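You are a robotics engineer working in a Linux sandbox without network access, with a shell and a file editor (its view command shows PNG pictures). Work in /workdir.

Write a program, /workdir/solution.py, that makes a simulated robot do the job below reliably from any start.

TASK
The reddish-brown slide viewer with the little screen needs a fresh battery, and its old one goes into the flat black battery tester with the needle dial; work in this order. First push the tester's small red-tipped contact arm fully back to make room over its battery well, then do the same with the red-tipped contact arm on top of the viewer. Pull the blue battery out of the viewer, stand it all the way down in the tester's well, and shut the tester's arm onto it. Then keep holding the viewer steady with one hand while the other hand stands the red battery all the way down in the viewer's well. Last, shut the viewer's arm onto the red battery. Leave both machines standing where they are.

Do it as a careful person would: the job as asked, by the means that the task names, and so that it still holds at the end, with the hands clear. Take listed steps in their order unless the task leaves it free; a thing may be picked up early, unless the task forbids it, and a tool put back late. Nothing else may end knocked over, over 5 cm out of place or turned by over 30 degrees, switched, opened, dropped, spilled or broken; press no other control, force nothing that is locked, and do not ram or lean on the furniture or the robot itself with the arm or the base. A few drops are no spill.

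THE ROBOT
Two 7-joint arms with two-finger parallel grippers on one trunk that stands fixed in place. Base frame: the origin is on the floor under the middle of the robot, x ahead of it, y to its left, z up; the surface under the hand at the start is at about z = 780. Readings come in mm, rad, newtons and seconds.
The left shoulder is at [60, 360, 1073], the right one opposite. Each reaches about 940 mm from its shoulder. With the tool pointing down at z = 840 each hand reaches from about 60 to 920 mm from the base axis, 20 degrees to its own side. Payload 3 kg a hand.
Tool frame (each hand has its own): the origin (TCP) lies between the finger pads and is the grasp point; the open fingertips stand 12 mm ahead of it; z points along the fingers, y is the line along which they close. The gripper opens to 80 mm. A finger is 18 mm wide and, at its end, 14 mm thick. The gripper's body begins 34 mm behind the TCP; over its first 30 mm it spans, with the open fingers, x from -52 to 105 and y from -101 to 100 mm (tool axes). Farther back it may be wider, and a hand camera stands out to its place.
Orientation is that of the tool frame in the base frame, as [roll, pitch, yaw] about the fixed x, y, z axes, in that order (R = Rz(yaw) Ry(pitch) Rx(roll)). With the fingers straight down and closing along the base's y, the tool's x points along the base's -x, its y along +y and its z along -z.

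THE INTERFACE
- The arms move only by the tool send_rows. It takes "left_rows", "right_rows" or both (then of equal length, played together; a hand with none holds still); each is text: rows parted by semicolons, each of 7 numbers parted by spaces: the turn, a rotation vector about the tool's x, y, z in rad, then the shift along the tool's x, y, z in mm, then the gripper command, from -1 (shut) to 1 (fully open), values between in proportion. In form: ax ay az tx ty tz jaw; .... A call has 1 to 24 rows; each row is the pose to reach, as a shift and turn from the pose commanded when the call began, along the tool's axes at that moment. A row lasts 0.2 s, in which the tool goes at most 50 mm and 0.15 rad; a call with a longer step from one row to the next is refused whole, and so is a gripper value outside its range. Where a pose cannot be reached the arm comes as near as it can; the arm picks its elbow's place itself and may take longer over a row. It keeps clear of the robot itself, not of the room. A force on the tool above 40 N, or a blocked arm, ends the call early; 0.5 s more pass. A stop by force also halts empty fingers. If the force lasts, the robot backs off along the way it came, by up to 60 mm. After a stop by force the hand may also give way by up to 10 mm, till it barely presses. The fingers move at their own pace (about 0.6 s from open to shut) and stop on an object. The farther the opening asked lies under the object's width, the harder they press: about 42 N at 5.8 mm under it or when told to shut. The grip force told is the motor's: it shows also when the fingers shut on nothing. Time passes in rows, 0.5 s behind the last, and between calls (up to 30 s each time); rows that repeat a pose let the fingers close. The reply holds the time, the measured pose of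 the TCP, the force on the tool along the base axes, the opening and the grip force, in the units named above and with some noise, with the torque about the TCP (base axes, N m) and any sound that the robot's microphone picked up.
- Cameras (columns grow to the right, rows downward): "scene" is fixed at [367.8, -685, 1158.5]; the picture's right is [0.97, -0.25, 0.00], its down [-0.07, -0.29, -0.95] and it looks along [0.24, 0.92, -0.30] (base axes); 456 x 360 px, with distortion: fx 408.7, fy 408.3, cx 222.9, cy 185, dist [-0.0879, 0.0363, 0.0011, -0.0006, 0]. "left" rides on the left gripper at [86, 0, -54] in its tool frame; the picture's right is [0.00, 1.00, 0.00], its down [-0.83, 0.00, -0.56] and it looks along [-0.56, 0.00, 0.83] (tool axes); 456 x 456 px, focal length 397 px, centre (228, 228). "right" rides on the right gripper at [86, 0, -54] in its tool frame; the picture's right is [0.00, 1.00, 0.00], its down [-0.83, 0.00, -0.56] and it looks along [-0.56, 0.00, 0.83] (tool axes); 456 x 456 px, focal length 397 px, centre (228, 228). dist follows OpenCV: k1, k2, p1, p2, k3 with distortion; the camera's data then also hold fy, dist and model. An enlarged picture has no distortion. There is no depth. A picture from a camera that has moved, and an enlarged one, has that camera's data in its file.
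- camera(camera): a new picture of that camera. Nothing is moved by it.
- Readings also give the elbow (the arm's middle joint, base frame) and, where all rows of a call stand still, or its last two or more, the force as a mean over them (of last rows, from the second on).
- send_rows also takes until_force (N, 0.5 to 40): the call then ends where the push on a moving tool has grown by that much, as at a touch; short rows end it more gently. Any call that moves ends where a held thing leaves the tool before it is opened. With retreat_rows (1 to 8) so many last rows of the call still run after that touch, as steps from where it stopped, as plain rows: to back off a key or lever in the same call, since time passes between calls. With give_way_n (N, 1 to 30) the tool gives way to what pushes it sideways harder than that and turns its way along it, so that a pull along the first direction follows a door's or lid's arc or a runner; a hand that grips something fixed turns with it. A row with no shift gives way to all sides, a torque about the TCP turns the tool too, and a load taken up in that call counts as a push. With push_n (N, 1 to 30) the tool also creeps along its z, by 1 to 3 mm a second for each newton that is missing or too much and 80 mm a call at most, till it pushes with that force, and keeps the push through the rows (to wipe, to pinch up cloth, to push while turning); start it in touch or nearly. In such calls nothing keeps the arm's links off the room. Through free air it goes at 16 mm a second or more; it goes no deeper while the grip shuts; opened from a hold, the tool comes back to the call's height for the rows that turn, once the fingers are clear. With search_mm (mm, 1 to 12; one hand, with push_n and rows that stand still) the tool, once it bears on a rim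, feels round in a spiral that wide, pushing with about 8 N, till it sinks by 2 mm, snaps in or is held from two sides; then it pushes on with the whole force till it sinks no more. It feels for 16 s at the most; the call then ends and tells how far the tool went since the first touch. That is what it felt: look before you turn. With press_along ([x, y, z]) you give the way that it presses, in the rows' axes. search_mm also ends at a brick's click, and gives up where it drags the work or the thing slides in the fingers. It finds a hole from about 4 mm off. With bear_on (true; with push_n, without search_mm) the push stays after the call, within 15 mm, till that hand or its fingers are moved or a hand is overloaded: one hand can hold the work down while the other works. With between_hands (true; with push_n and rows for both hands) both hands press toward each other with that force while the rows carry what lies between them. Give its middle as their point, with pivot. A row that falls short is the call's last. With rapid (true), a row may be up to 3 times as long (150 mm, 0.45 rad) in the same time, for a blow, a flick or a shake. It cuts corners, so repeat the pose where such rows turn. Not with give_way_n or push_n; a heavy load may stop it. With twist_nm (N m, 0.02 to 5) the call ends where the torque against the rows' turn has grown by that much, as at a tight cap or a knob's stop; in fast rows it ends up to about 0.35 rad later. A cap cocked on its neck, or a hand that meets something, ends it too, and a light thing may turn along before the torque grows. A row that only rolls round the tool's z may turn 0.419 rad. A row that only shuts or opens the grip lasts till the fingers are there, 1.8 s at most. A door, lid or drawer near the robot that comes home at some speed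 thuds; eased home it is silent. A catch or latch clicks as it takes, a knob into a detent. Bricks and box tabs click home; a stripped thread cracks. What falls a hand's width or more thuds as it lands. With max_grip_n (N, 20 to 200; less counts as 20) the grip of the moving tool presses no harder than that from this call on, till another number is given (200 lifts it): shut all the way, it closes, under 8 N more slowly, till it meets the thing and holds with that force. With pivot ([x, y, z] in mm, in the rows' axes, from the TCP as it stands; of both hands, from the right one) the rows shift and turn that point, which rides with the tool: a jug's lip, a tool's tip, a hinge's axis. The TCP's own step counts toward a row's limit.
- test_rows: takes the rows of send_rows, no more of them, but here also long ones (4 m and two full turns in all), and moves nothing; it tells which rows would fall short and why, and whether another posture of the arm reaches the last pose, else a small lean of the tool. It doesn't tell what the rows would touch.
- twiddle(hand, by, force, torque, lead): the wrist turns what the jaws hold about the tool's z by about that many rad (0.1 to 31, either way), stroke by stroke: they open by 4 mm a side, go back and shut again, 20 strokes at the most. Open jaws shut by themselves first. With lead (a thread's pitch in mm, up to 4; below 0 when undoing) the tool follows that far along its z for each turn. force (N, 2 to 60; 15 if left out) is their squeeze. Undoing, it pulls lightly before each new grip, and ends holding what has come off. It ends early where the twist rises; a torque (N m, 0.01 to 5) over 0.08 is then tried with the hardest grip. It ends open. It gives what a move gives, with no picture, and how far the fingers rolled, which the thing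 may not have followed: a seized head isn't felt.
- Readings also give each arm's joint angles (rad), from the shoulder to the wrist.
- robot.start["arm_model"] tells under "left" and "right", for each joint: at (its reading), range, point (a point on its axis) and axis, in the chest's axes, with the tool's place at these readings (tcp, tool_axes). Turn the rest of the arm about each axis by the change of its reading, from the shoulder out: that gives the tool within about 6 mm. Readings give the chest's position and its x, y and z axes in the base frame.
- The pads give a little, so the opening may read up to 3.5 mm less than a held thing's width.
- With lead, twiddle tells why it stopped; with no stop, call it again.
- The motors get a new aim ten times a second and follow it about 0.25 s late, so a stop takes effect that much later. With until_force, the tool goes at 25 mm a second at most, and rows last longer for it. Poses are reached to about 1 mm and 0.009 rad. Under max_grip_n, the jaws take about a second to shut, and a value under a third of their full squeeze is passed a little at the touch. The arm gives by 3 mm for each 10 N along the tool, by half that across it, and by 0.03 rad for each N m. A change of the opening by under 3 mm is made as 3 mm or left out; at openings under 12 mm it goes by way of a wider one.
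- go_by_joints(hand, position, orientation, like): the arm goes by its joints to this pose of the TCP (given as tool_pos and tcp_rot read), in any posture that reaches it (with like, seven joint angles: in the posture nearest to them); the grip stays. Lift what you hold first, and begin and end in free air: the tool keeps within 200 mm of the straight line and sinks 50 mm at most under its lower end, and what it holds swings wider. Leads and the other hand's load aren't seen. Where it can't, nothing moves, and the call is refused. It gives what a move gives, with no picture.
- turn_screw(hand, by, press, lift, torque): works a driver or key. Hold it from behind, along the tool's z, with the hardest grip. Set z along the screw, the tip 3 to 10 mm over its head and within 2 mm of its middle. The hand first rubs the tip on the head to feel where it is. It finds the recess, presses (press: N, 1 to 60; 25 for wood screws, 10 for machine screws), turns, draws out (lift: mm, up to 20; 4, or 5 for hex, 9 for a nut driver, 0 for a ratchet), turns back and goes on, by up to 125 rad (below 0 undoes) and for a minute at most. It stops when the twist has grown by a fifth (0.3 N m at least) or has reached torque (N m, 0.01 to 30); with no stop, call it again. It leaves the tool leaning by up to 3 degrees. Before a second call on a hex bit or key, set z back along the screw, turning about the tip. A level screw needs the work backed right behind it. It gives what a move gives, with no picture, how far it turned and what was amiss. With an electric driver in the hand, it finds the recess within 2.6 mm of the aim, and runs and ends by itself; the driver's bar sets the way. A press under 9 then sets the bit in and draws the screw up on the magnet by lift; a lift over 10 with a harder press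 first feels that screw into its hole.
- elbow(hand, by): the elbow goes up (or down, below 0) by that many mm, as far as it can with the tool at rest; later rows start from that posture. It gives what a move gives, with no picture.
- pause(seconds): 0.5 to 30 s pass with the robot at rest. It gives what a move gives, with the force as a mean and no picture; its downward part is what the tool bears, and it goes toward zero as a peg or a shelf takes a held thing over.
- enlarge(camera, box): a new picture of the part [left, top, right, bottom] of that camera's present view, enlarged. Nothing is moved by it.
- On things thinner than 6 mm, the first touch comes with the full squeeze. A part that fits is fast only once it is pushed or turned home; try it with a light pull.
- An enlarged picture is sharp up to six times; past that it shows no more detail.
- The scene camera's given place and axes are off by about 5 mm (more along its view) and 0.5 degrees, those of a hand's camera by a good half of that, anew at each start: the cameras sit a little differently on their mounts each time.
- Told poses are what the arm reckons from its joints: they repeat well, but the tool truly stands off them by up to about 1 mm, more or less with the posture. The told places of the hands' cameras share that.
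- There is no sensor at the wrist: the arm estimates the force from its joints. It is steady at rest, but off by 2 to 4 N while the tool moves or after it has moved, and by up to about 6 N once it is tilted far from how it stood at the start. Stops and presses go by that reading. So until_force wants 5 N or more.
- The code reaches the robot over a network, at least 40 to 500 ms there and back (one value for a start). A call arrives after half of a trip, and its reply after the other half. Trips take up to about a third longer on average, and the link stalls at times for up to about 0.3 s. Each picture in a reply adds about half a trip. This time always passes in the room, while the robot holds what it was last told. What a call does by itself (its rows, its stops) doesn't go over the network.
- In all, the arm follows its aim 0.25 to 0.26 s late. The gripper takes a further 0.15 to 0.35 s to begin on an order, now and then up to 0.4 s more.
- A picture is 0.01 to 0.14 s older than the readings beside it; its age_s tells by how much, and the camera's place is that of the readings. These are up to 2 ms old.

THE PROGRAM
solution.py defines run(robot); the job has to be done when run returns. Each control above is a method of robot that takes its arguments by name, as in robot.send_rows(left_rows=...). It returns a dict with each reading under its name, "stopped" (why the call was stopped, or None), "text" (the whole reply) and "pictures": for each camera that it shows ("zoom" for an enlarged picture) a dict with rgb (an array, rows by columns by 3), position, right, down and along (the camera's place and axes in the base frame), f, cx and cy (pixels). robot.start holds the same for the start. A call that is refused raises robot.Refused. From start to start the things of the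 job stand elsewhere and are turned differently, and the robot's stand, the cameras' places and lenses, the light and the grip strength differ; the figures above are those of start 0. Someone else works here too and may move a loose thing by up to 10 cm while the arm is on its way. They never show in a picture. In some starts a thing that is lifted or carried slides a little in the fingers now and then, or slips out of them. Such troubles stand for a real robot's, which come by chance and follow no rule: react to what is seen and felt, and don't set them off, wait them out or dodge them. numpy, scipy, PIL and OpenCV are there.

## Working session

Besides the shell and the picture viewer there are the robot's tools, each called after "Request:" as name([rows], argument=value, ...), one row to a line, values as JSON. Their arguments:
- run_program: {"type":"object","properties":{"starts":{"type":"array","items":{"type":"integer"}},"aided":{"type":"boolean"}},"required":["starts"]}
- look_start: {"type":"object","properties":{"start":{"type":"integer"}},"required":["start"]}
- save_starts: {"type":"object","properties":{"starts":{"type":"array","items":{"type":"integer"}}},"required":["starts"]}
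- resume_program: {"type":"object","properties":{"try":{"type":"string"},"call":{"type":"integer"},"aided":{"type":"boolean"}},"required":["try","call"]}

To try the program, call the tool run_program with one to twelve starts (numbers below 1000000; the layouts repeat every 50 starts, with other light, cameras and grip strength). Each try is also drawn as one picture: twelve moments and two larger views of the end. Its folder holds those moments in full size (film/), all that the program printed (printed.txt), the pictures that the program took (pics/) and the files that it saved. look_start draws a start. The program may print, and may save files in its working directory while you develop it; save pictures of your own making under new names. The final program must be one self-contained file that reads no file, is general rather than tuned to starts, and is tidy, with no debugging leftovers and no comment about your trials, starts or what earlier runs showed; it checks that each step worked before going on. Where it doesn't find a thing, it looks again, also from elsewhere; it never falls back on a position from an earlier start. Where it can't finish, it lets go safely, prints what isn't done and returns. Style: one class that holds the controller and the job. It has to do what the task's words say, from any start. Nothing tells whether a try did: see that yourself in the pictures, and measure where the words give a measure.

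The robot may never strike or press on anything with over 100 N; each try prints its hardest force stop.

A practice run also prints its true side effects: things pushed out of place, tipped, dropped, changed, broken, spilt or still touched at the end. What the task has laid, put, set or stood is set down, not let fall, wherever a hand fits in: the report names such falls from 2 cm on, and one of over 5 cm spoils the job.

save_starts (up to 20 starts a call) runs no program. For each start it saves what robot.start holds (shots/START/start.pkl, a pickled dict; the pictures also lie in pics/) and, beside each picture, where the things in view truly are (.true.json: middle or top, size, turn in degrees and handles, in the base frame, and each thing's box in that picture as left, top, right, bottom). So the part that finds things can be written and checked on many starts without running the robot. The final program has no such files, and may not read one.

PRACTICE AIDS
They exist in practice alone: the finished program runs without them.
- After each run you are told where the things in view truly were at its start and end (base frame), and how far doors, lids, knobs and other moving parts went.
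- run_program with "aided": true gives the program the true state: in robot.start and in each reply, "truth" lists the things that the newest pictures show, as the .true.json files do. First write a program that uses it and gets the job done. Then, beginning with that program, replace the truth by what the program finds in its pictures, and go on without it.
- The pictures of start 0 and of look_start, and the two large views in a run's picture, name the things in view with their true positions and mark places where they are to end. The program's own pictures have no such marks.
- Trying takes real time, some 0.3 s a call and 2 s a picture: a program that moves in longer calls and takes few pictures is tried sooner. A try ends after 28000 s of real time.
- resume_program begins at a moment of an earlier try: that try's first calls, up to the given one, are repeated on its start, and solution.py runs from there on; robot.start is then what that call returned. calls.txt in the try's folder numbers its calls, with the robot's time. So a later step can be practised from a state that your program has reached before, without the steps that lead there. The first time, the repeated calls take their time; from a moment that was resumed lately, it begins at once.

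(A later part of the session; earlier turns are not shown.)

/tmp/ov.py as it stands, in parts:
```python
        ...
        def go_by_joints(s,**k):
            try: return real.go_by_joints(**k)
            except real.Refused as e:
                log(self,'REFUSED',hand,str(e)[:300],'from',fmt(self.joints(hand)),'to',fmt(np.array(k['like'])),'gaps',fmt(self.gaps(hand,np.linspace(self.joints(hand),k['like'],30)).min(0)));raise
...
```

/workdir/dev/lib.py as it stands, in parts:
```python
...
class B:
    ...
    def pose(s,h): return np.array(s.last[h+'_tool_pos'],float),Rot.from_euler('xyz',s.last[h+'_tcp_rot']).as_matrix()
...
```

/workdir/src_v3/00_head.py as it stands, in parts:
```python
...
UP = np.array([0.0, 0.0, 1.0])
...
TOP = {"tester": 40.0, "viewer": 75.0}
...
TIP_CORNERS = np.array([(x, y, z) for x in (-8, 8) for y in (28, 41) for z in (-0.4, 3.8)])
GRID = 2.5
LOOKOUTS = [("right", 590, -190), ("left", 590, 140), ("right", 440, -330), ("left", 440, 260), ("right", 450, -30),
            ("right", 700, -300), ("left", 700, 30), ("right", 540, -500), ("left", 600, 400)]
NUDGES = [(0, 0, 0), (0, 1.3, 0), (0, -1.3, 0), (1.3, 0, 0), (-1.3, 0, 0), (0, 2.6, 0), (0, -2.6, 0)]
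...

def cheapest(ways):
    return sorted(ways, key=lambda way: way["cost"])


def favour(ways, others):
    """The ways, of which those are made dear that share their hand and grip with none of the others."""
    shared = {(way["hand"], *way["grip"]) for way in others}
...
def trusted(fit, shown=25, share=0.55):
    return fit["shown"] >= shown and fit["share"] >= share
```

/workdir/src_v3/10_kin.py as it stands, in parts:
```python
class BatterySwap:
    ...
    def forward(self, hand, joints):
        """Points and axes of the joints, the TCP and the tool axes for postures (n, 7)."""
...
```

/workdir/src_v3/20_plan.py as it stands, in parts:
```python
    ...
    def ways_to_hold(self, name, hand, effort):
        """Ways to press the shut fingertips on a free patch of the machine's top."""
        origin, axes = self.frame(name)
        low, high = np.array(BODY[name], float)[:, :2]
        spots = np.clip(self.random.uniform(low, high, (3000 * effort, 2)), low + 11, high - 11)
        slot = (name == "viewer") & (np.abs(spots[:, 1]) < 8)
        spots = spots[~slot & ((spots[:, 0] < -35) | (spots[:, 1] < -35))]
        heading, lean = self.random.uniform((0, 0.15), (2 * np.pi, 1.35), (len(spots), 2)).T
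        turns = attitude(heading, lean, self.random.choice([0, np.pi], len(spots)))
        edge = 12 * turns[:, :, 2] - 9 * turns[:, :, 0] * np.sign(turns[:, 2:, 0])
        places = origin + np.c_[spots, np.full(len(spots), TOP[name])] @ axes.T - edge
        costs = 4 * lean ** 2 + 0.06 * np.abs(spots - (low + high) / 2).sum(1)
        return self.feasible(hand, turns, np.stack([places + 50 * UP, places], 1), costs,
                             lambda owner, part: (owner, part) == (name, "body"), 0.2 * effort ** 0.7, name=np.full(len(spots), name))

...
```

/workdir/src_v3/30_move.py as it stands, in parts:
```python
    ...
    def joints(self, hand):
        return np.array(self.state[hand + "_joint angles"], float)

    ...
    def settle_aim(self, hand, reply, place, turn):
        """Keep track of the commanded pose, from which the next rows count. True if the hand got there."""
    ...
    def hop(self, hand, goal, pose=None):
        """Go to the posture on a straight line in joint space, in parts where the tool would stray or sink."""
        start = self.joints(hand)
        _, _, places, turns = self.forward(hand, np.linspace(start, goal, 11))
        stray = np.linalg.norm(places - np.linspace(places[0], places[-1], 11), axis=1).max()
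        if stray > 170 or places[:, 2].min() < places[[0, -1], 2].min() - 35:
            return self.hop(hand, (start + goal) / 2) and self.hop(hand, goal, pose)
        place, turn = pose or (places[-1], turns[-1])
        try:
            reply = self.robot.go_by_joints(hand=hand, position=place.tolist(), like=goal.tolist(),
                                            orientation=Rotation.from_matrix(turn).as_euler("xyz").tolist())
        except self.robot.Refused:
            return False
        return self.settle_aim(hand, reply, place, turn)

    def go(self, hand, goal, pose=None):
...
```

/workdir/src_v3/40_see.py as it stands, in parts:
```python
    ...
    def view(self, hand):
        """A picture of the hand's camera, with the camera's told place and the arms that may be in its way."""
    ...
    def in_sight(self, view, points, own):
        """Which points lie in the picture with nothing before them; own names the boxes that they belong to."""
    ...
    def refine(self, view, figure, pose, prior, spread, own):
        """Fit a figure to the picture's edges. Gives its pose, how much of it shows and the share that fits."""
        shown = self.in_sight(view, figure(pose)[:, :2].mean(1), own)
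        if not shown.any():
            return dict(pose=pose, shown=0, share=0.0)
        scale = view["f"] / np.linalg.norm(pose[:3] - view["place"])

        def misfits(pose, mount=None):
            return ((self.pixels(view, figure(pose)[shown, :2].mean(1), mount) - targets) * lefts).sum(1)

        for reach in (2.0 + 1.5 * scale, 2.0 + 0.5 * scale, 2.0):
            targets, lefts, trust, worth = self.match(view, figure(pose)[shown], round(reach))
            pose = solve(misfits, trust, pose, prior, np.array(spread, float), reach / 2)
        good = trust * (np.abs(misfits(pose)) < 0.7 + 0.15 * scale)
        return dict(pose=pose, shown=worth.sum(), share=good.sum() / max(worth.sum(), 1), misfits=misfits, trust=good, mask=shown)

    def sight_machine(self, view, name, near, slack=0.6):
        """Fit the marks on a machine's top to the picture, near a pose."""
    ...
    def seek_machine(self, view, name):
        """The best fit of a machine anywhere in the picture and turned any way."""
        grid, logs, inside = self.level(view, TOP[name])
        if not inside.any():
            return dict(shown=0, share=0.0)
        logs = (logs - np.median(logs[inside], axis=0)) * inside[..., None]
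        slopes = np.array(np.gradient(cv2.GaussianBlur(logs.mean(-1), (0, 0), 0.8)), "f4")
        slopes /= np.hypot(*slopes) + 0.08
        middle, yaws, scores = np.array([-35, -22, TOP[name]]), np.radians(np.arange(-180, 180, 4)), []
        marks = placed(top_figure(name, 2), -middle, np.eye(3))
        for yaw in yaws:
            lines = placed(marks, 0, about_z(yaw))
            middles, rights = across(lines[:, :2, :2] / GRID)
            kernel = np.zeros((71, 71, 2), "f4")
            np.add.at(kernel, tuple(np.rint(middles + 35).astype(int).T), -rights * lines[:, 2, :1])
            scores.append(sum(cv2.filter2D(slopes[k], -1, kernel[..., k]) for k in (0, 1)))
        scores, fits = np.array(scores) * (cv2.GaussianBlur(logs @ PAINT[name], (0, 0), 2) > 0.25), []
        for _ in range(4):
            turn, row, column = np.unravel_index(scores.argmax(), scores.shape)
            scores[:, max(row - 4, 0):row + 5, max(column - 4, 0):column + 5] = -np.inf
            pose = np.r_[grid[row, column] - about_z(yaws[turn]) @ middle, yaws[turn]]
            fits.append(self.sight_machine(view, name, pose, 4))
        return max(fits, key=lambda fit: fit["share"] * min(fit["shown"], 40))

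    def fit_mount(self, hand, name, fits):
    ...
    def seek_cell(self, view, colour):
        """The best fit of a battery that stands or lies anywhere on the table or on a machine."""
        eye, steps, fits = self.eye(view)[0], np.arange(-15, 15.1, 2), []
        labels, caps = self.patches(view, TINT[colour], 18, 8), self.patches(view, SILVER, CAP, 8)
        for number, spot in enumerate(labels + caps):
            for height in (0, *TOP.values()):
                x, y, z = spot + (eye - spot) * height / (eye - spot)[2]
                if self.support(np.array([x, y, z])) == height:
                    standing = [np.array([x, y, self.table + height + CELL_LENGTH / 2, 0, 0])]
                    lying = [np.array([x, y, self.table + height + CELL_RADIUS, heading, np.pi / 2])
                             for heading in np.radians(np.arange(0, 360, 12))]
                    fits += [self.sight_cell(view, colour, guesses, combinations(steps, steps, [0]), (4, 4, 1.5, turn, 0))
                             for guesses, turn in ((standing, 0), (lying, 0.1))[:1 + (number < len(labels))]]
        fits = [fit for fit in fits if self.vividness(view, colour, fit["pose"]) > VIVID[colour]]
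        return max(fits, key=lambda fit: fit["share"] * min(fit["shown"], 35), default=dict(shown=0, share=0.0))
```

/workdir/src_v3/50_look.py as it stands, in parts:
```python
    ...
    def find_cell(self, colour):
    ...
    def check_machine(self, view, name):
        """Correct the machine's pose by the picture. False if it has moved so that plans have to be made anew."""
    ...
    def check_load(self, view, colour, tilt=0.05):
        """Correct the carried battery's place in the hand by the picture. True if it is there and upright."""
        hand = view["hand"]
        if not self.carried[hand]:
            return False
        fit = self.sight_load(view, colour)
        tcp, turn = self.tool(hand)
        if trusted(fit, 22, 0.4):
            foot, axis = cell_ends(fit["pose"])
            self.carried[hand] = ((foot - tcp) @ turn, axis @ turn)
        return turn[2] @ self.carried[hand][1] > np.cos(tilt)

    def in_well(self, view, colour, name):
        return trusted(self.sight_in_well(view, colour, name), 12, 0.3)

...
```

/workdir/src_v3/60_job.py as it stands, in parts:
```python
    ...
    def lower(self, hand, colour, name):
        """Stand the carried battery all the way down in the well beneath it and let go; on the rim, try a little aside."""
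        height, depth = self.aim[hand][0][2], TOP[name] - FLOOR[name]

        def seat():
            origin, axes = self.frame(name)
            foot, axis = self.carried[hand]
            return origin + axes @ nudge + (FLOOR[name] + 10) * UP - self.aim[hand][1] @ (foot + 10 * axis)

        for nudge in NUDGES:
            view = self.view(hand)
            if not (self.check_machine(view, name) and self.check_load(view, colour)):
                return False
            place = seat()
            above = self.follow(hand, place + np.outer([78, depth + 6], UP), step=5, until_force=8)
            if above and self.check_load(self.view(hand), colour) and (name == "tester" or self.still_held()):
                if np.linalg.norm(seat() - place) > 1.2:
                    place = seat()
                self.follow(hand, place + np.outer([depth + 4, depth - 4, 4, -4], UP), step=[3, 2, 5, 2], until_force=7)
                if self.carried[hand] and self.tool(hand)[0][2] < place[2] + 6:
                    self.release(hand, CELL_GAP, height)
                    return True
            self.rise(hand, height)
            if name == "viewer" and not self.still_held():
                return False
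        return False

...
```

```bash
cd /workdir && python3 - <<'EOF'
import re
def sub(f,a,b):
    s=open(f).read();assert s.count(a)==1,(f,a,s.count(a));open(f,'w').write(s.replace(a,b))
sub('src/30_move.py','''        """Go to the posture on a straight line in joint space, in parts where the tool would stray or sink."""
        start = self.joints(hand)
        _, _, places, turns = self.forward(hand, np.linspace(start, goal, 11))
        stray = np.linalg.norm(places - np.linspace(places[0], places[-1], 11), axis=1).max()
        if stray > 170 or places[:, 2].min() < places[[0, -1], 2].min() - 35:
            return self.hop(hand, (start + goal) / 2) and self.hop(hand, goal, pose)
        place, turn = pose or (places[-1], turns[-1])
        try:
            reply = self.robot.go_by_joints(hand=hand, position=place.tolist(), like=goal.tolist(),
                                            orientation=Rotation.from_matrix(turn).as_euler("xyz").tolist())
        except self.robot.Refused:
            return False
        return self.settle_aim(hand, reply, place, turn)
''','''        """Go to the posture on a straight line in joint space; in halves if the tool would stray or the robot refuses."""
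        start = self.joints(hand)
        _, _, places, turns = self.forward(hand, np.linspace(start, goal, 11))
        stray = np.linalg.norm(places - np.linspace(places[0], places[-1], 11), axis=1).max()
        if stray < 170 and places[:, 2].min() > places[[0, -1], 2].min() - 35:
            place, turn = pose or (places[-1], turns[-1])
            try:
                reply = self.robot.go_by_joints(hand=hand, position=place.tolist(), like=goal.tolist(),
                                                orientation=Rotation.from_matrix(turn).as_euler("xyz").tolist())
                return self.settle_aim(hand, reply, place, turn)
            except self.robot.Refused:
                if np.abs(goal - start).max() < 0.5:
                    return False
        return self.hop(hand, (start + goal) / 2) and self.hop(hand, goal, pose)
''')
sub('src/60_job.py','''                view = self.view(hand)
                if self.check_machine(view, name) and self.in_well(view, colour, name):
                    self.loaded[name] = colour
                else:
                    self.find_cell(colour)
''','''                view, self.loaded[name] = self.view(hand), colour
                if not (self.check_machine(view, name) and self.in_well(view, colour, name)):
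                    self.loaded[name] = None
                    self.find_cell(colour)
''')
sub('src/40_see.py','''            fits.append(self.sight_machine(view, name, pose, 4))
        return max(fits, key=lambda fit: fit["share"] * min(fit["shown"], 40))
''','''            if self.in_sight(view, pose[None, :3] + TOP[name] * UP, lambda owner, part: True)[0]:
                fits.append(self.sight_machine(view, name, pose, 4))
        return max(fits, key=lambda fit: fit["share"] * min(fit["shown"], 40), default=UNSEEN)
''')
sub('src/40_see.py','''            return dict(shown=0, share=0.0)
        logs = (logs''','''            return UNSEEN
        logs = (logs''')
sub('src/40_see.py','default=dict(shown=0, share=0.0))','default=UNSEEN)')
sub('src/40_see.py','return dict(pose=pose, shown=0, share=0.0)','return dict(UNSEEN, pose=pose)')
sub('src/00_head.py','GRID = 2.5\n','GRID = 2.5\nUNSEEN = dict(shown=0, share=0.0)\n')
sub('src/00_head.py','\n\n\n\n\ndef cheapest','\n\n\ndef cheapest')
sub('src/50_look.py','if trusted(fit, 22, 0.4):','if trusted(fit, 35, 0.45):')
sub('src/20_plan.py','costs = 4 * lean ** 2 + 0.06 * np.abs(spots - (low + high) / 2).sum(1)','costs = np.interp(lean, (0.15, 0.8, 0.98, 1.35), (10, 10, 2, 4)) + 0.06 * np.abs(spots - (low + high) / 2).sum(1)')
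EOF
./mk.sh; cat dev/t_start.py; cat dev/creep.py; python3 dev/creep.py 014 013 | tail -70
```

```text
from replay import *
import json
for s in range(int(sys.argv[1]),40,2):
    st=pickle.load(open(f'/workdir/shots/{s}/start.pkl','rb'));r=R();r.start=st;b=BatterySwap(r)
    r.camera=lambda camera:dict(pictures={camera:st['pictures'][camera]})
    T=[t for f in glob.glob(f'/workdir/shots/{s}/pics/*.true.json') for t in (lambda j:j['things'] if isinstance(j,dict) else j)(json.load(open(f)))]
    out=[];V=[b.view(h) for h in HANDS]
    for name in('viewer','tester'):
        p=truth_pose(T,name)
        for v in V:
            fit=b.seek_machine(v,name);ok='pose' in fit and p is not None and np.hypot(*(fit['pose']-p)[:2])<10 and abs(wrap(fit['pose'][3]-p[3]))<.1
            out.append('%s%s %3.0f %.2f'%(name[0],'+' if ok else '-',fit['shown'],fit['share']))
        if p is not None: b.machine[name]=p
    B=[t for t in T if t['name']=='battery' and t['centre'][0]<740 and t['centre'][2]<810]
    for v in V:
        fit=b.seek_cell(v,'red');ok=B and 'pose' in fit and np.linalg.norm(fit['pose'][:3]-B[0]['centre'])<10
        out.append('r%s %3.0f %.2f'%('+' if ok else '-',fit['shown'],fit['share']))
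    print('%2d'%s,' | '.join(out),flush=True)
import sys,glob,pickle,numpy as np
from scipy.spatial.transform import Rotation as R
np.set_printoptions(precision=1,suppress=True,sign=' ')
out=[]
for run in sorted(sum([glob.glob(f'/workdir/runs/{a}*') for a in sys.argv[1:]],[])):
    segs=[];h=None
    for f in sorted(glob.glob(run+'/*.pkl')):
        d=pickle.load(open(f,'rb'));s=d['state']
        if d['tag']=='hold': h=d['hand'];segs.append([])
        if not h: continue
        p=np.array(s[h+'_tool_pos']);T=R.from_euler('xyz',s[h+'_tcp_rot']).as_matrix();F=np.array(s[h+'_wrist_force'])
        W=[(t['name'][0],np.array(t['top'][:2]),np.radians(t['yaw'])) for t in d['truth'] if t['name'].endswith(' well') and np.hypot(*(p[:2]-t['top'][:2]))<135]
        if W and (F[2]>8 or d['tag']=='hold'): segs[-1].append((s['time_s'],p,T,F,W[0],d['tag']))
    for g in segs:
        if len(g)<2 or g[0][5]!='hold': continue
        t,p,T,F,(n,o,yaw),_=g[1];A=R.from_euler('z',yaw).as_matrix()
        edge=12*T[:,2]-9*T[:,0]*np.sign(T[2,0])
        spot=((p+edge-np.r_[o,0])@A)[:2];z=T[:,2]@A;c=np.r_[g[-1][4][1]-g[0][4][1],0]@A
        out.append((n,np.hypot(*c[:2])/(g[-1][0]-g[0][0]-3),run.split('/')[-1],spot,'dir',np.round(z[:2]/np.hypot(*z[:2]),1),'lean %.2f'%np.arccos(-z[2]),'cam','up' if T[2,0]>0 else 'dn','creep',c[:2],'in %.0f'%(g[-1][0]-g[0][0]-3),g[1][5],'F',np.mean([x[3] for x in g[1:]],0)@A,'sd %.1f'%np.std([x[3][2] for x in g[1:]])))
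for o in sorted(out,key=lambda o:o[:2]): print(o[0],'%.2f'%o[1],*o[2:])
t 0.05 014_start85 [-95.   18.4] dir [ 1.   0.2] lean 0.71 cam dn creep [ 1. -0.] in 19 swing F [-2.1 -2.8 16.5] sd 0.5
t 0.05 013_start2 [-36.9  17.7] dir [ 0.9 -0.3] lean 0.76 cam dn creep [ 0.  1.] in 18 swing F [-0.1 -1.4 17.8] sd 0.6
t 0.06 014_start87 [-39.7  19.8] dir [ 0.9 -0.3] lean 0.76 cam dn creep [ 0.  1.] in 16 swing F [-2.1 -5.4 17.4] sd 1.2
t 0.06 013_start1 [-38.2  19. ] dir [ 0.9 -0.3] lean 0.76 cam dn creep [ 0.  1.] in 16 swing F [-1.4 -0.2 17.3] sd 0.0
t 0.06 014_start69 [-38.2  20. ] dir [ 0.9 -0.3] lean 0.76 cam dn creep [ 0.  1.] in 16 swing F [-1.  -0.9 17.9] sd 0.0
t 0.07 014_start55 [-49.2  21.9] dir [ 0.9 -0.4] lean 0.78 cam dn creep [ 0.  1.] in 15 swing F [-4.6 -3.  20. ] sd 4.2
t 0.07 013_start10 [-94.8  12.5] dir [ 0.9 -0.4] lean 1.12 cam up creep [-0.  1.] in 15 swing F [  2.7   0.3  17.2] sd 0.7
t 0.07 014_start72 [-93.2  16.7] dir [ 1.  -0.2] lean 0.80 cam dn creep [ 0.  1.] in 15 swing F [  0.4   2.8  16.3] sd 1.6
t 0.07 014_start89 [-95.7  24.6] dir [ 1.  -0.2] lean 0.66 cam dn creep [ 0.  1.] in 14 swing F [-2.5 -3.1 17.3] sd 0.2
t 0.07 013_start10 [-57.7  23. ] dir [ 0.9 -0.4] lean 0.65 cam dn creep [-1.  0.] in 14 swing F [ 1.9 -3.3 16.7] sd 0.7
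t 0.08 014_start112 [-57.7  25.5] dir [ 0.9 -0.4] lean 0.65 cam dn creep [ 0.  1.] in 13 swing F [-2.7 -0.9 18.9] sd 1.9
t 0.08 014_start85 [-37.   18.4] dir [ 0.9 -0.3] lean 0.77 cam dn creep [-1.  1.] in 17 swing F [-1.7 -2.8 19.6] sd 2.1
t 0.09 014_start77 [-58.8  24.3] dir [ 0.9 -0.4] lean 0.65 cam dn creep [ 0.  1.] in 12 swing F [-4.  -0.5 18.1] sd 1.5
t 0.09 014_start70 [-96.1  20.6] dir [ 0.9 -0.5] lean 0.76 cam dn creep [-1.  1.] in 16 swing F [-4.5  3.1 16.2] sd 2.0
t 0.12 014_start68 [-59.8  23.2] dir [ 0.9 -0.4] lean 0.65 cam dn creep [ 0.  2.] in 16 swing F [-3.4 -2.9 20.3] sd 3.7
t 0.14 014_start89 [-39.7  19.2] dir [ 0.9 -0.3] lean 0.76 cam dn creep [ 1.  2.] in 16 swing F [-2.4 -3.9 15.7] sd 0.7
t 0.14 014_start74 [-94.   24.3] dir [ 0.8 -0.7] lean 0.51 cam dn creep [-2.  0.] in 14 swing F [-3.9 -0.9 17.4] sd 0.8
t 0.17 014_start78 [-40.2  19.1] dir [ 0.9 -0.3] lean 0.76 cam dn creep [ 2.  2.] in 17 swing F [-2.8  0.6 20.8] sd 3.4
t 0.20 014_start68 [-96.8  13.4] dir [ 1.   0.1] lean 0.79 cam dn creep [ 3.   1.9] in 18 swing F [-2.9  1.5 14.7] sd 2.5
v 0.00 013_start0 [-88.7  14.2] dir [ 0.8 -0.7] lean 0.58 cam dn creep [ 0.  0.] in 12 pull F [-1.  -7.  17.5] sd 0.0
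v 0.00 013_start0 [-95.8  -8. ] dir [ 1.  -0.3] lean 0.99 cam dn creep [ 0.  0.] in 39 lower F [-0.8 -2.1 17.5] sd 2.1
v 0.00 013_start1 [-81.7 -37.2] dir [ 0.8  0.6] lean 0.98 cam dn creep [ 0.  0.] in 6 pull F [  0.1   0.5  16.9] sd 0.0
v 0.00 013_start1 [-80.2 -46.6] dir [ 0.8  0.6] lean 1.00 cam dn creep [ 0.  0.] in 26 lower F [  1.2   1.   17.3] sd 0.4
v 0.00 013_start10 [-95.1  12.8] dir [ 0.9 -0.5] lean 1.07 cam dn creep [ 0.  0.] in 6 pull F [-3.7 -3.6 16.4] sd 0.0
v 0.00 014_start55 [-71.1  15.1] dir [ 0.7 -0.7] lean 0.67 cam dn creep [ 0.  0.] in 12 pull F [  6.9   2.1  18.8] sd 0.0
v 0.00 014_start55 [-92.2  15.2] dir [ 0.8 -0.5] lean 0.64 cam dn creep [ 0.  0.] in 43 lower F [-0.6  1.4 16.8] sd 1.3
v 0.00 014_start68 [-78.6  14.4] dir [ 0.2 -1. ] lean 0.84 cam dn creep [ 0.  0.] in 8 pull F [ 2.  -0.9 18.8] sd 0.0
v 0.00 014_start69 [-95.2 -46.8] dir [ 0.9  0.5] lean 0.87 cam dn creep [ 0.  0.] in 10 pull F [  1.2   1.2  17.5] sd 0.0
v 0.00 014_start69 [-94.1 -47. ] dir [ 0.9  0.4] lean 0.85 cam dn creep [ 0.  0.] in 4 pull F [  1.5   1.   17.7] sd 0.0
v 0.00 014_start69 [-72.2 -47.2] dir [ 0.7  0.7] lean 0.94 cam dn creep [ 0.  0.] in 13 lower F [  1.9   0.1  17.8] sd 0.5
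v 0.00 014_start69 [-94.4 -27.2] dir [ 0.9  0.4] lean 1.09 cam dn creep [ 0.  0.] in 15 swing F [  0.1   1.5  18.1] sd 0.2
v 0.00 014_start70 [-95.3 -47.9] dir [ 0.9  0.4] lean 1.01 cam dn creep [ 0.  0.] in 12 pull F [-3.3  1.6 19.1] sd 0.0
v 0.00 014_start72 [-37.3 -22.3] dir [ 1.  -0.1] lean 0.80 cam dn creep [ 0.  0.] in 9 swing F [  0.2   0.8  17.7] sd 0.3
v 0.00 014_start72 [-62.5  11.8] dir [-0.1 -1. ] lean 1.28 cam up creep [ 0.  0.] in 9 pull F [  0.5   1.   19.4] sd 0.0
v 0.00 014_start72 [-74.6  11.2] dir [-0.2 -1. ] lean 1.31 cam up creep [ 0.  0.] in 21 lower F [  0.5   1.6  18.9] sd 0.2
v 0.00 014_start72 [-62.   11.3] dir [ 1.   0.1] lean 0.82 cam dn creep [ 0.  0.] in 13 swing F [  0.9   1.7  17.5] sd 0.3
v 0.00 014_start74 [ 10.8 -48.7] dir [-0.6  0.8] lean 1.35 cam up creep [ 0.  0.] in 7 pull F [-0.4 -1.7 18.3] sd 0.0
v 0.00 014_start74 [  8.4 -48.3] dir [-0.5  0.9] lean 1.28 cam up creep [ 0.  0.] in 30 lower F [-0.5 -1.6 18. ] sd 0.8
v 0.00 014_start77 [-70.4 -50.9] dir [ 0.3  1. ] lean 1.01 cam dn creep [ 0.  0.] in 5 pull F [-1.2  0.3 18.6] sd 0.0
v 0.00 014_start77 [-71.9 -48.7] dir [ 0.3  1. ] lean 0.89 cam dn creep [ 0.  0.] in 5 pull F [-2.4 -0.8 17.8] sd 0.0
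v 0.00 014_start78 [ 11.5 -48.6] dir [-0.2  1. ] lean 1.10 cam dn creep [ 0.  0.] in 6 pull F [-1.2  0.3 16.5] sd 0.0
v 0.00 014_start78 [-70.5  14.4] dir [ 0.8 -0.6] lean 0.61 cam dn creep [ 0.  0.] in 14 lower F [  0.6   0.1  15.1] sd 1.1
v 0.00 014_start78 [  6.8 -45.8] dir [-0.8  0.6] lean 0.87 cam dn creep [ 0.  0.] in 16 swing F [-0.9  0.  18.4] sd 0.7
v 0.00 014_start87 [-98.2  10.8] dir [ 0.4 -0.9] lean 0.87 cam dn creep [ 0.  0.] in 13 pull F [-1.8  2.6 18.1] sd 0.0
v 0.00 014_start87 [-94.9  11.7] dir [ 0.7 -0.7] lean 1.07 cam up creep [ 0.  0.] in 27 lower F [ 0.1 -0.3 17.5] sd 1.3
v 0.00 014_start89 [-96.1  14.3] dir [ 0.5 -0.9] lean 1.01 cam dn creep [ 0.  0.] in 16 swing F [-1.2 -0.8 18.5] sd 0.6
v 0.03 013_start10 [-94.9  12.7] dir [ 0.9 -0.4] lean 0.68 cam dn creep [ 0.8 -0.5] in 33 lower F [-4.   2.8 18.9] sd 3.6
v 0.06 014_start112 [-94.4 -14.8] dir [ 1.  -0.2] lean 0.45 cam dn creep [-0.6 -0.8] in 18 swing F [  0.6   4.3  17.1] sd 0.1
v 0.06 013_start10 [-78.   -7.3] dir [ 1.  -0.1] lean 0.73 cam dn creep [-0.5 -0.8] in 17 swing F [  0.5   2.2  16.9] sd 0.1
v 0.07 013_start1 [-46.6  11.6] dir [ 0.3 -1. ] lean 1.27 cam up creep [ 0.4  0.9] in 14 swing F [ 2.6 -0.  17.1] sd 0.7
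v 0.08 014_start70 [-64.7 -20.2] dir [ 1.  0.] lean 0.57 cam dn creep [-0.1  1. ] in 13 swing F [-2.2 -5.3 18.1] sd 0.9
v 0.08 014_start77 [-58.3 -13.1] dir [ 0.9 -0.4] lean 0.79 cam dn creep [-1. -0.] in 13 swing F [  2.2   0.2  17.5] sd 1.2
v 0.08 014_start87 [-44.5  13.4] dir [ 0.8 -0.6] lean 0.78 cam dn creep [-1.  -0.2] in 12 swing F [  2.4   2.6  17.6] sd 0.1
v 0.09 014_start55 [-55.2 -16.4] dir [ 1.   0.1] lean 0.54 cam dn creep [-1.3  0.4] in 16 swing F [  7.5   0.6  17.8] sd 0.6
v 0.09 014_start78 [-53.7  -9.8] dir [ 1.  -0.2] lean 0.47 cam dn creep [-1.3  0.5] in 15 swing F [  2.4   1.9  17.8] sd 0.3
v 0.10 014_start68 [-53.2 -17.7] dir [ 1.  -0.2] lean 0.54 cam dn creep [ 1.4 -0.3] in 14 swing F [-3.1  2.4 17.9] sd 0.2
v 0.10 014_start55 [-85.5  14.3] dir [ 0.8 -0.6] lean 0.58 cam dn creep [-0.9 -0.5] in 10 pull F [  6.4   1.3  17.2] sd 0.0
v 0.11 013_start2 [-45.7 -48.8] dir [ 0.6  0.8] lean 0.70 cam dn creep [ 0.5  1.3] in 13 swing F [ 0.2 -5.1 18.1] sd 0.2
v 0.11 014_start55 [-92.4 -16.2] dir [ 1.  -0.2] lean 0.51 cam dn creep [-0.9 -0.5] in 9 swing F [  7.5   3.6  18.7] sd 0.0
v 0.12 014_start72 [-49.4 -16. ] dir [ 1.   0.1] lean 0.57 cam dn creep [-0.2 -1. ] in 8 swing F [-0.   6.2 18. ] sd 0.0
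v 0.12 014_start89 [-97.3  12. ] dir [ 0.5 -0.9] lean 1.12 cam dn creep [ 0.2  2.2] in 18 swing F [-1.3 -0.3 17.7] sd 0.9
v 0.13 014_start69 [-87.9 -21.5] dir [ 1.  -0.2] lean 0.47 cam dn creep [ 1.1  0.9] in 11 swing F [-1.1 -2.3 17.8] sd 0.1
v 0.14 014_start112 [-89.  12.] dir [ 0.7 -0.7] lean 0.55 cam dn creep [-0.6 -0.8] in 7 pull F [  1.3   4.   17.5] sd 0.0
v 0.14 014_start74 [-44.9  11.4] dir [ 1.  0.] lean 0.50 cam dn creep [-2.2 -0.6] in 16 swing F [  2.4   3.5  18.7] sd 0.6
v 0.17 014_start70 [-94.8 -48.6] dir [ 0.4  0.9] lean 0.79 cam dn creep [ 4.6  5.3] in 42 lower F [-4.9 -1.6 17.2] sd 0.3
v 0.18 014_start112 [-94.9 -34.1] dir [ 0.9 -0.4] lean 0.66 cam dn creep [-0.3 -2.2] in 12 swing F [  1.    3.6  18.2] sd 0.2
v 0.33 014_start112 [-82.8  15. ] dir [ 0.6 -0.8] lean 0.56 cam dn creep [ 0.7 -7.8] in 24 lower F [  1.7   2.4  18.6] sd 3.0
v 0.34 014_start68 [-91.7  12.5] dir [ 0.8 -0.6] lean 0.76 cam dn creep [11.4 -7. ] in 40 lower F [-2.1  3.1 18. ] sd 1.5
v 0.55 014_start68 [-77.   15.3] dir [ 0.7 -0.7] lean 0.68 cam dn creep [17.1 -4.7] in 32 lower F [  0.1   0.1  18. ] sd 2.7
v 12.77 013_start0 [-53.7 -32.5] dir [ 0.9  0.4] lean 0.51 cam dn creep [ 154.3   61.4] in 13 swing F [-1.5 -5.1 17.5] sd 0.6
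```

```bash
cd /workdir && for r in runs/01[34]_*; do if grep -q LOST $r/log.txt; then echo == $r; grep -B4 -A9 LOST $r/log.txt | cut -c1-175; fi; done
```

```text
== runs/014_start55
  151  279  72    STOP hold stopped in row 7 (right hand): the force on the tool changed by as much as was asked; the commanded pose now l short [-0.144 -0.199 -5.184] F [-0.8
  153  283  73   < hold way(right c6 lean0.58) -> True 
  160  302  77   = sight_machine #24 viewer fit(87 0.82 [636.8 -288.4 779.2 2.678]) ERR -0.2 -2.4 -0.8 yaw 0.5
  168  324  81    STOP rise stopped in row 6 (left hand): the held thing left the tool; the commanded pose is now the measured one short [-0.340 0.160 28.6] F [-1.5, -0.1, 0.5
  168  324  81    LOST left
  169  328  82   = grasp left [636.8 -288.4 849.2 0.000 0.000] 955.45 -> None w 0.0
  169  328  82  > find_cell blue
  171  332  83   SHORT rise [1.700 0.100 10.1] F [-0.4, 1.0, -3.6]
  171  332  84   = sight_in_well #25 blue tester -> fit(0 0.00 [583.8 141.4 819.7 0.000 0.000]) ERR 96.8 255.4 14.7 tilt 0.0 TRUE 0
  171  332  84   = sight_in_well #25 blue viewer -> fit(38 0.64 [637.9 -287.2 849.5 0.000 0.000]) ERR 0.9 -0.2 -0.5 tilt 0.0 TRUE 0
  171  332  84  > pull viewer tester
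  171  336  84   = pair_up viewer _ -> (way(left c9 lean0.60 g[0.600 0.000]), way(right c6 lean0.67)) 
  171  336  84   > hold way(right c6 lean0.67)
  187  355  90    STOP hold stopped in row 7 (right hand): the force on the tool changed by as much as was asked; the commanded pose now l short [-0.502 -0.336 -5.985] F [-1.7
== runs/014_start68
  142  253  67   = grasp right [600.5 -370.5 849.4 0.000 0.000] 955.44 -> None w 24.5
  142  253  67  > insert right blue tester
  144  256  68   SHORT rise [2.500 -0.500 12.1] F [2.1, -1.2, -3.2]
  154  274  72   STOP <genexpr> stopped (right hand): the held thing left the tool; the commanded pose is now the measured one short [-53.1 298.7 -13.8] F [0.6, 2.2, 0.7]
  154  274  72   LOST right
  154  274  72  < insert right blue tester -> False 
  154  274  72  > find_cell blue
  154  275  73   = sight_in_well #22 blue viewer -> fit(0 0.00 [602.5 -372.5 849.4 0.000 0.000]) ERR -84.5 -194.5 56.4 tilt 0.0 TRUE 90
  154  275  73   = sight_in_well #22 blue tester -> fit(0 0.00 [584.6 89.1 819.6 0.000 0.000]) ERR -102.4 267.1 26.6 tilt 0.0 TRUE 90
  154  276  73   = seek_cell #22 blue -> fit(0 0.00 0) 
  154  279  74   = sight_in_well #23 blue viewer -> fit(0 0.00 [602.5 -368.5 849.4 0.000 0.000]) ERR -84.5 -190.5 56.4 tilt 0.0 TRUE 90
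  154  279  74   = sight_in_well #23 blue tester -> fit(0 0.00 [587.6 93.1 819.6 0.000 0.000]) ERR -99.4 271.1 26.6 tilt 0.0 TRUE 90
  154  281  74   = seek_cell #23 blue -> fit(66 0.19 [846.0 -164.9 792.9 0.619 1.571]) ERR 159.0 13.1 -0.1 tilt 90.0 TRUE 90
  160  285  75   = face viewer 0.20 -> right 
--
  194  339  89   = grasp right [686.4 -177.8 792.0 0.630 1.571] 881.83 -> None w 24.1
  194  339  89  > insert right blue tester
  194  339  89   > set_down right blue
  196  343  90    STOP go stopped (right hand): the held thing left the tool; the commanded pose is now the measured one short [-191.0 102.2 -2.741] F [0.0, -1.0, 0.8]
  196  343  90    LOST right
  199  347  91  < insert right blue tester -> False 
  199  347  91  > find_cell blue
  199  348  92   = sight_in_well #30 blue viewer -> fit(0 0.00 [602.5 -372.5 849.4 0.000 0.000]) ERR 123.5 -179.5 44.4 tilt 0.0 TRUE 0
  199  348  92   = sight_in_well #30 blue tester -> fit(0 0.00 [584.6 89.1 819.6 0.000 0.000]) ERR 10.6 181.1 26.6 tilt 0.0 TRUE 90
  199  349  92   = seek_cell #30 blue -> fit(0 0.00 0) 
  199  352  93   = sight_in_well #31 blue viewer -> fit(0 0.00 [598.5 -369.5 849.4 0.000 0.000]) ERR 119.5 -176.5 44.4 tilt 0.0 TRUE 0
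  199  352  93   = sight_in_well #31 blue tester -> fit(0 0.00 [585.6 92.1 819.6 0.000 0.000]) ERR 11.6 184.1 26.6 tilt 0.0 TRUE 90
  199  354  93   = seek_cell #31 blue -> fit(63 0.29 [397.1 -31.1 792.5 4.719 1.571]) ERR -81.9 161.9 -12.5 tilt 90.0 TRUE 0
  206  361  94   = face viewer 0.20 -> right 
== runs/014_start69
   91  167  53    STOP hold stopped in row 7 (left hand): the force on the tool changed by as much as was asked; the commanded pose now li short [-0.673 0.100 -6.156] F [1.7, 
   93  170  54   < hold way(left c9 lean0.86) -> True 
  101  190  58   = sight_machine #18 viewer fit(58 0.91 [810.0 -139.6 779.6 -1.451]) ERR 0.0 0.4 -0.4 yaw -0.1
  108  204  62    STOP rise stopped in row 7 (right hand): the held thing left the tool; the commanded pose is now the measured one short [-0.237 -0.248 -0.514] F [0.8, 1.9, -
  108  204  62    LOST right
  108  207  63   = grasp right [810.0 -139.6 849.6 0.000 0.000] 955.39 -> None w 0.0
  108  207  63  > find_cell blue
  110  209  64   SHORT rise [0.900 -0.100 9.9] F [0.9, -0.3, 2.0]
  110  210  65   = sight_in_well #19 blue tester -> fit(0 0.00 [584.2 142.6 819.5 0.000 0.000]) ERR 100.2 -40.4 14.5 tilt 0.0 TRUE 0
  110  210  65   = sight_in_well #19 blue viewer -> fit(26 0.84 [811.3 -137.4 849.0 0.000 0.000]) ERR 1.3 1.6 -1.0 tilt 0.0 TRUE 0
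  110  210  65  > pull viewer tester
  110  211  65   = pair_up viewer _ -> (way(right c5 lean0.03 g[0.030 3.142]), way(left c9 lean0.84)) 
  110  211  65   > hold way(left c9 lean0.84)
  115  217  69    STOP hold stopped in row 7 (left hand): the force on the tool changed by as much as was asked; the commanded pose now li short [0.085 0.132 -6.467] F [1.5, -
== runs/014_start77
  108  198  61    SHORT hold [-2.600 -0.500 0.500] F [2.8, 0.0, 18.6]
  108  198  61   < hold way(left c8 lean1.00) -> True 
  112  207  64   = sight_machine #21 viewer fit(52 0.90 [587.1 -273.3 779.7 -3.142]) ERR 0.1 -0.3 -0.3 yaw -0.0
  117  220  68    STOP rise stopped in row 5 (right hand): the held thing left the tool; the commanded pose is now the measured one short [-0.299 -0.015 40.0] F [0.8, -1.0, -0
  117  220  68    LOST right
  119  223  69   = grasp right [587.1 -273.3 849.7 0.000 0.000] 955.25 -> None w 0.0
  119  223  69  > find_cell blue
  120  226  70   SHORT rise [2.900 -0.100 11.5] F [1.6, -1.0, -3.3]
  120  226  71   = sight_in_well #22 blue tester -> fit(0 0.00 [582.8 89.2 819.6 0.000 0.000]) ERR 151.8 -99.8 14.6 tilt 0.0 TRUE 0
  120  226  71   = sight_in_well #22 blue viewer -> fit(35 0.58 [585.6 -273.4 848.7 0.000 0.000]) ERR -0.4 1.6 -1.3 tilt 0.0 TRUE 0
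  120  226  71  > pull viewer tester
  120  227  71   = pair_up viewer _ -> (way(right c1 lean0.15 g[0.150 3.142]), way(left c8 lean0.88)) 
  120  227  71   > hold way(left c8 lean0.88)
  128  238  76    STOP hold stopped in row 7 (left hand): the force on the tool changed by as much as was asked; the commanded pose now li short [-0.283 -0.645 -4.986] F [0.6,
--
  199  386 120   = sight_loose #34 red [430.8 192.1 805.1 0.000 0.000] -> fit(68 0.84 [431.7 191.4 805.1 0.000 0.000]) ERR 0.7 2.4 0.1 tilt 0.0 TRUE 0
  202  390 122   = sight_loose #35 red [431.7 191.4 805.1 0.000 0.000] -> fit(68 0.87 [431.6 191.7 804.5 0.000 0.000]) ERR 0.6 2.7 -0.5 tilt 0.0 TRUE 0
  204  394 124   = sight_loose #36 red [431.6 191.7 804.5 0.000 0.000] -> fit(67 0.73 [431.2 191.3 803.7 0.000 0.000]) ERR 0.2 2.3 -1.3 tilt 0.0 TRUE 0
  208  399 126    STOP rise stopped in row 7 (left hand): the held thing left the tool; the commanded pose is now the measured one short [0.253 0.089 9.8] F [-0.4, -0.9, -1.1]
  208  399 126    LOST left
  208  401 127   = grasp left [431.2 191.3 803.7 0.000 0.000] 910.64 -> None w 0.0
  208  401 127  > find_cell red
  208  402 128   = sight_in_well #37 red viewer -> fit(0 0.00 [588.0 -275.4 849.7 0.000 0.000]) ERR 6.0 -364.4 29.7 tilt 0.0 TRUE 0
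  208  404 128   = seek_cell #37 red -> fit(0 0.00 0) 
  208  407 129   = sight_in_well #38 red viewer -> fit(29 0.11 [589.5 -274.3 849.9 0.000 0.000]) ERR 7.5 -363.3 29.9 tilt 0.0 TRUE 0
  208  408 129   = seek_cell #38 red -> fit(46 0.15 [582.2 -280.9 880.2 0.000 0.000]) ERR 0.2 -369.9 60.2 tilt 0.0 TRUE 0
  214  412 130   = face viewer 0.20 -> right 
  214  413 131   = sight_in_well #39 red viewer -> fit(36 0.05 [587.5 -272.4 849.7 0.000 0.000]) ERR 5.5 -361.4 29.7 tilt 0.0 TRUE 0
  214  414 131   = seek_cell #39 red -> fit(61 0.05 [591.4 -274.5 880.0 0.000 0.000]) ERR 9.4 -363.5 60.0 tilt 0.0 TRUE 0
```

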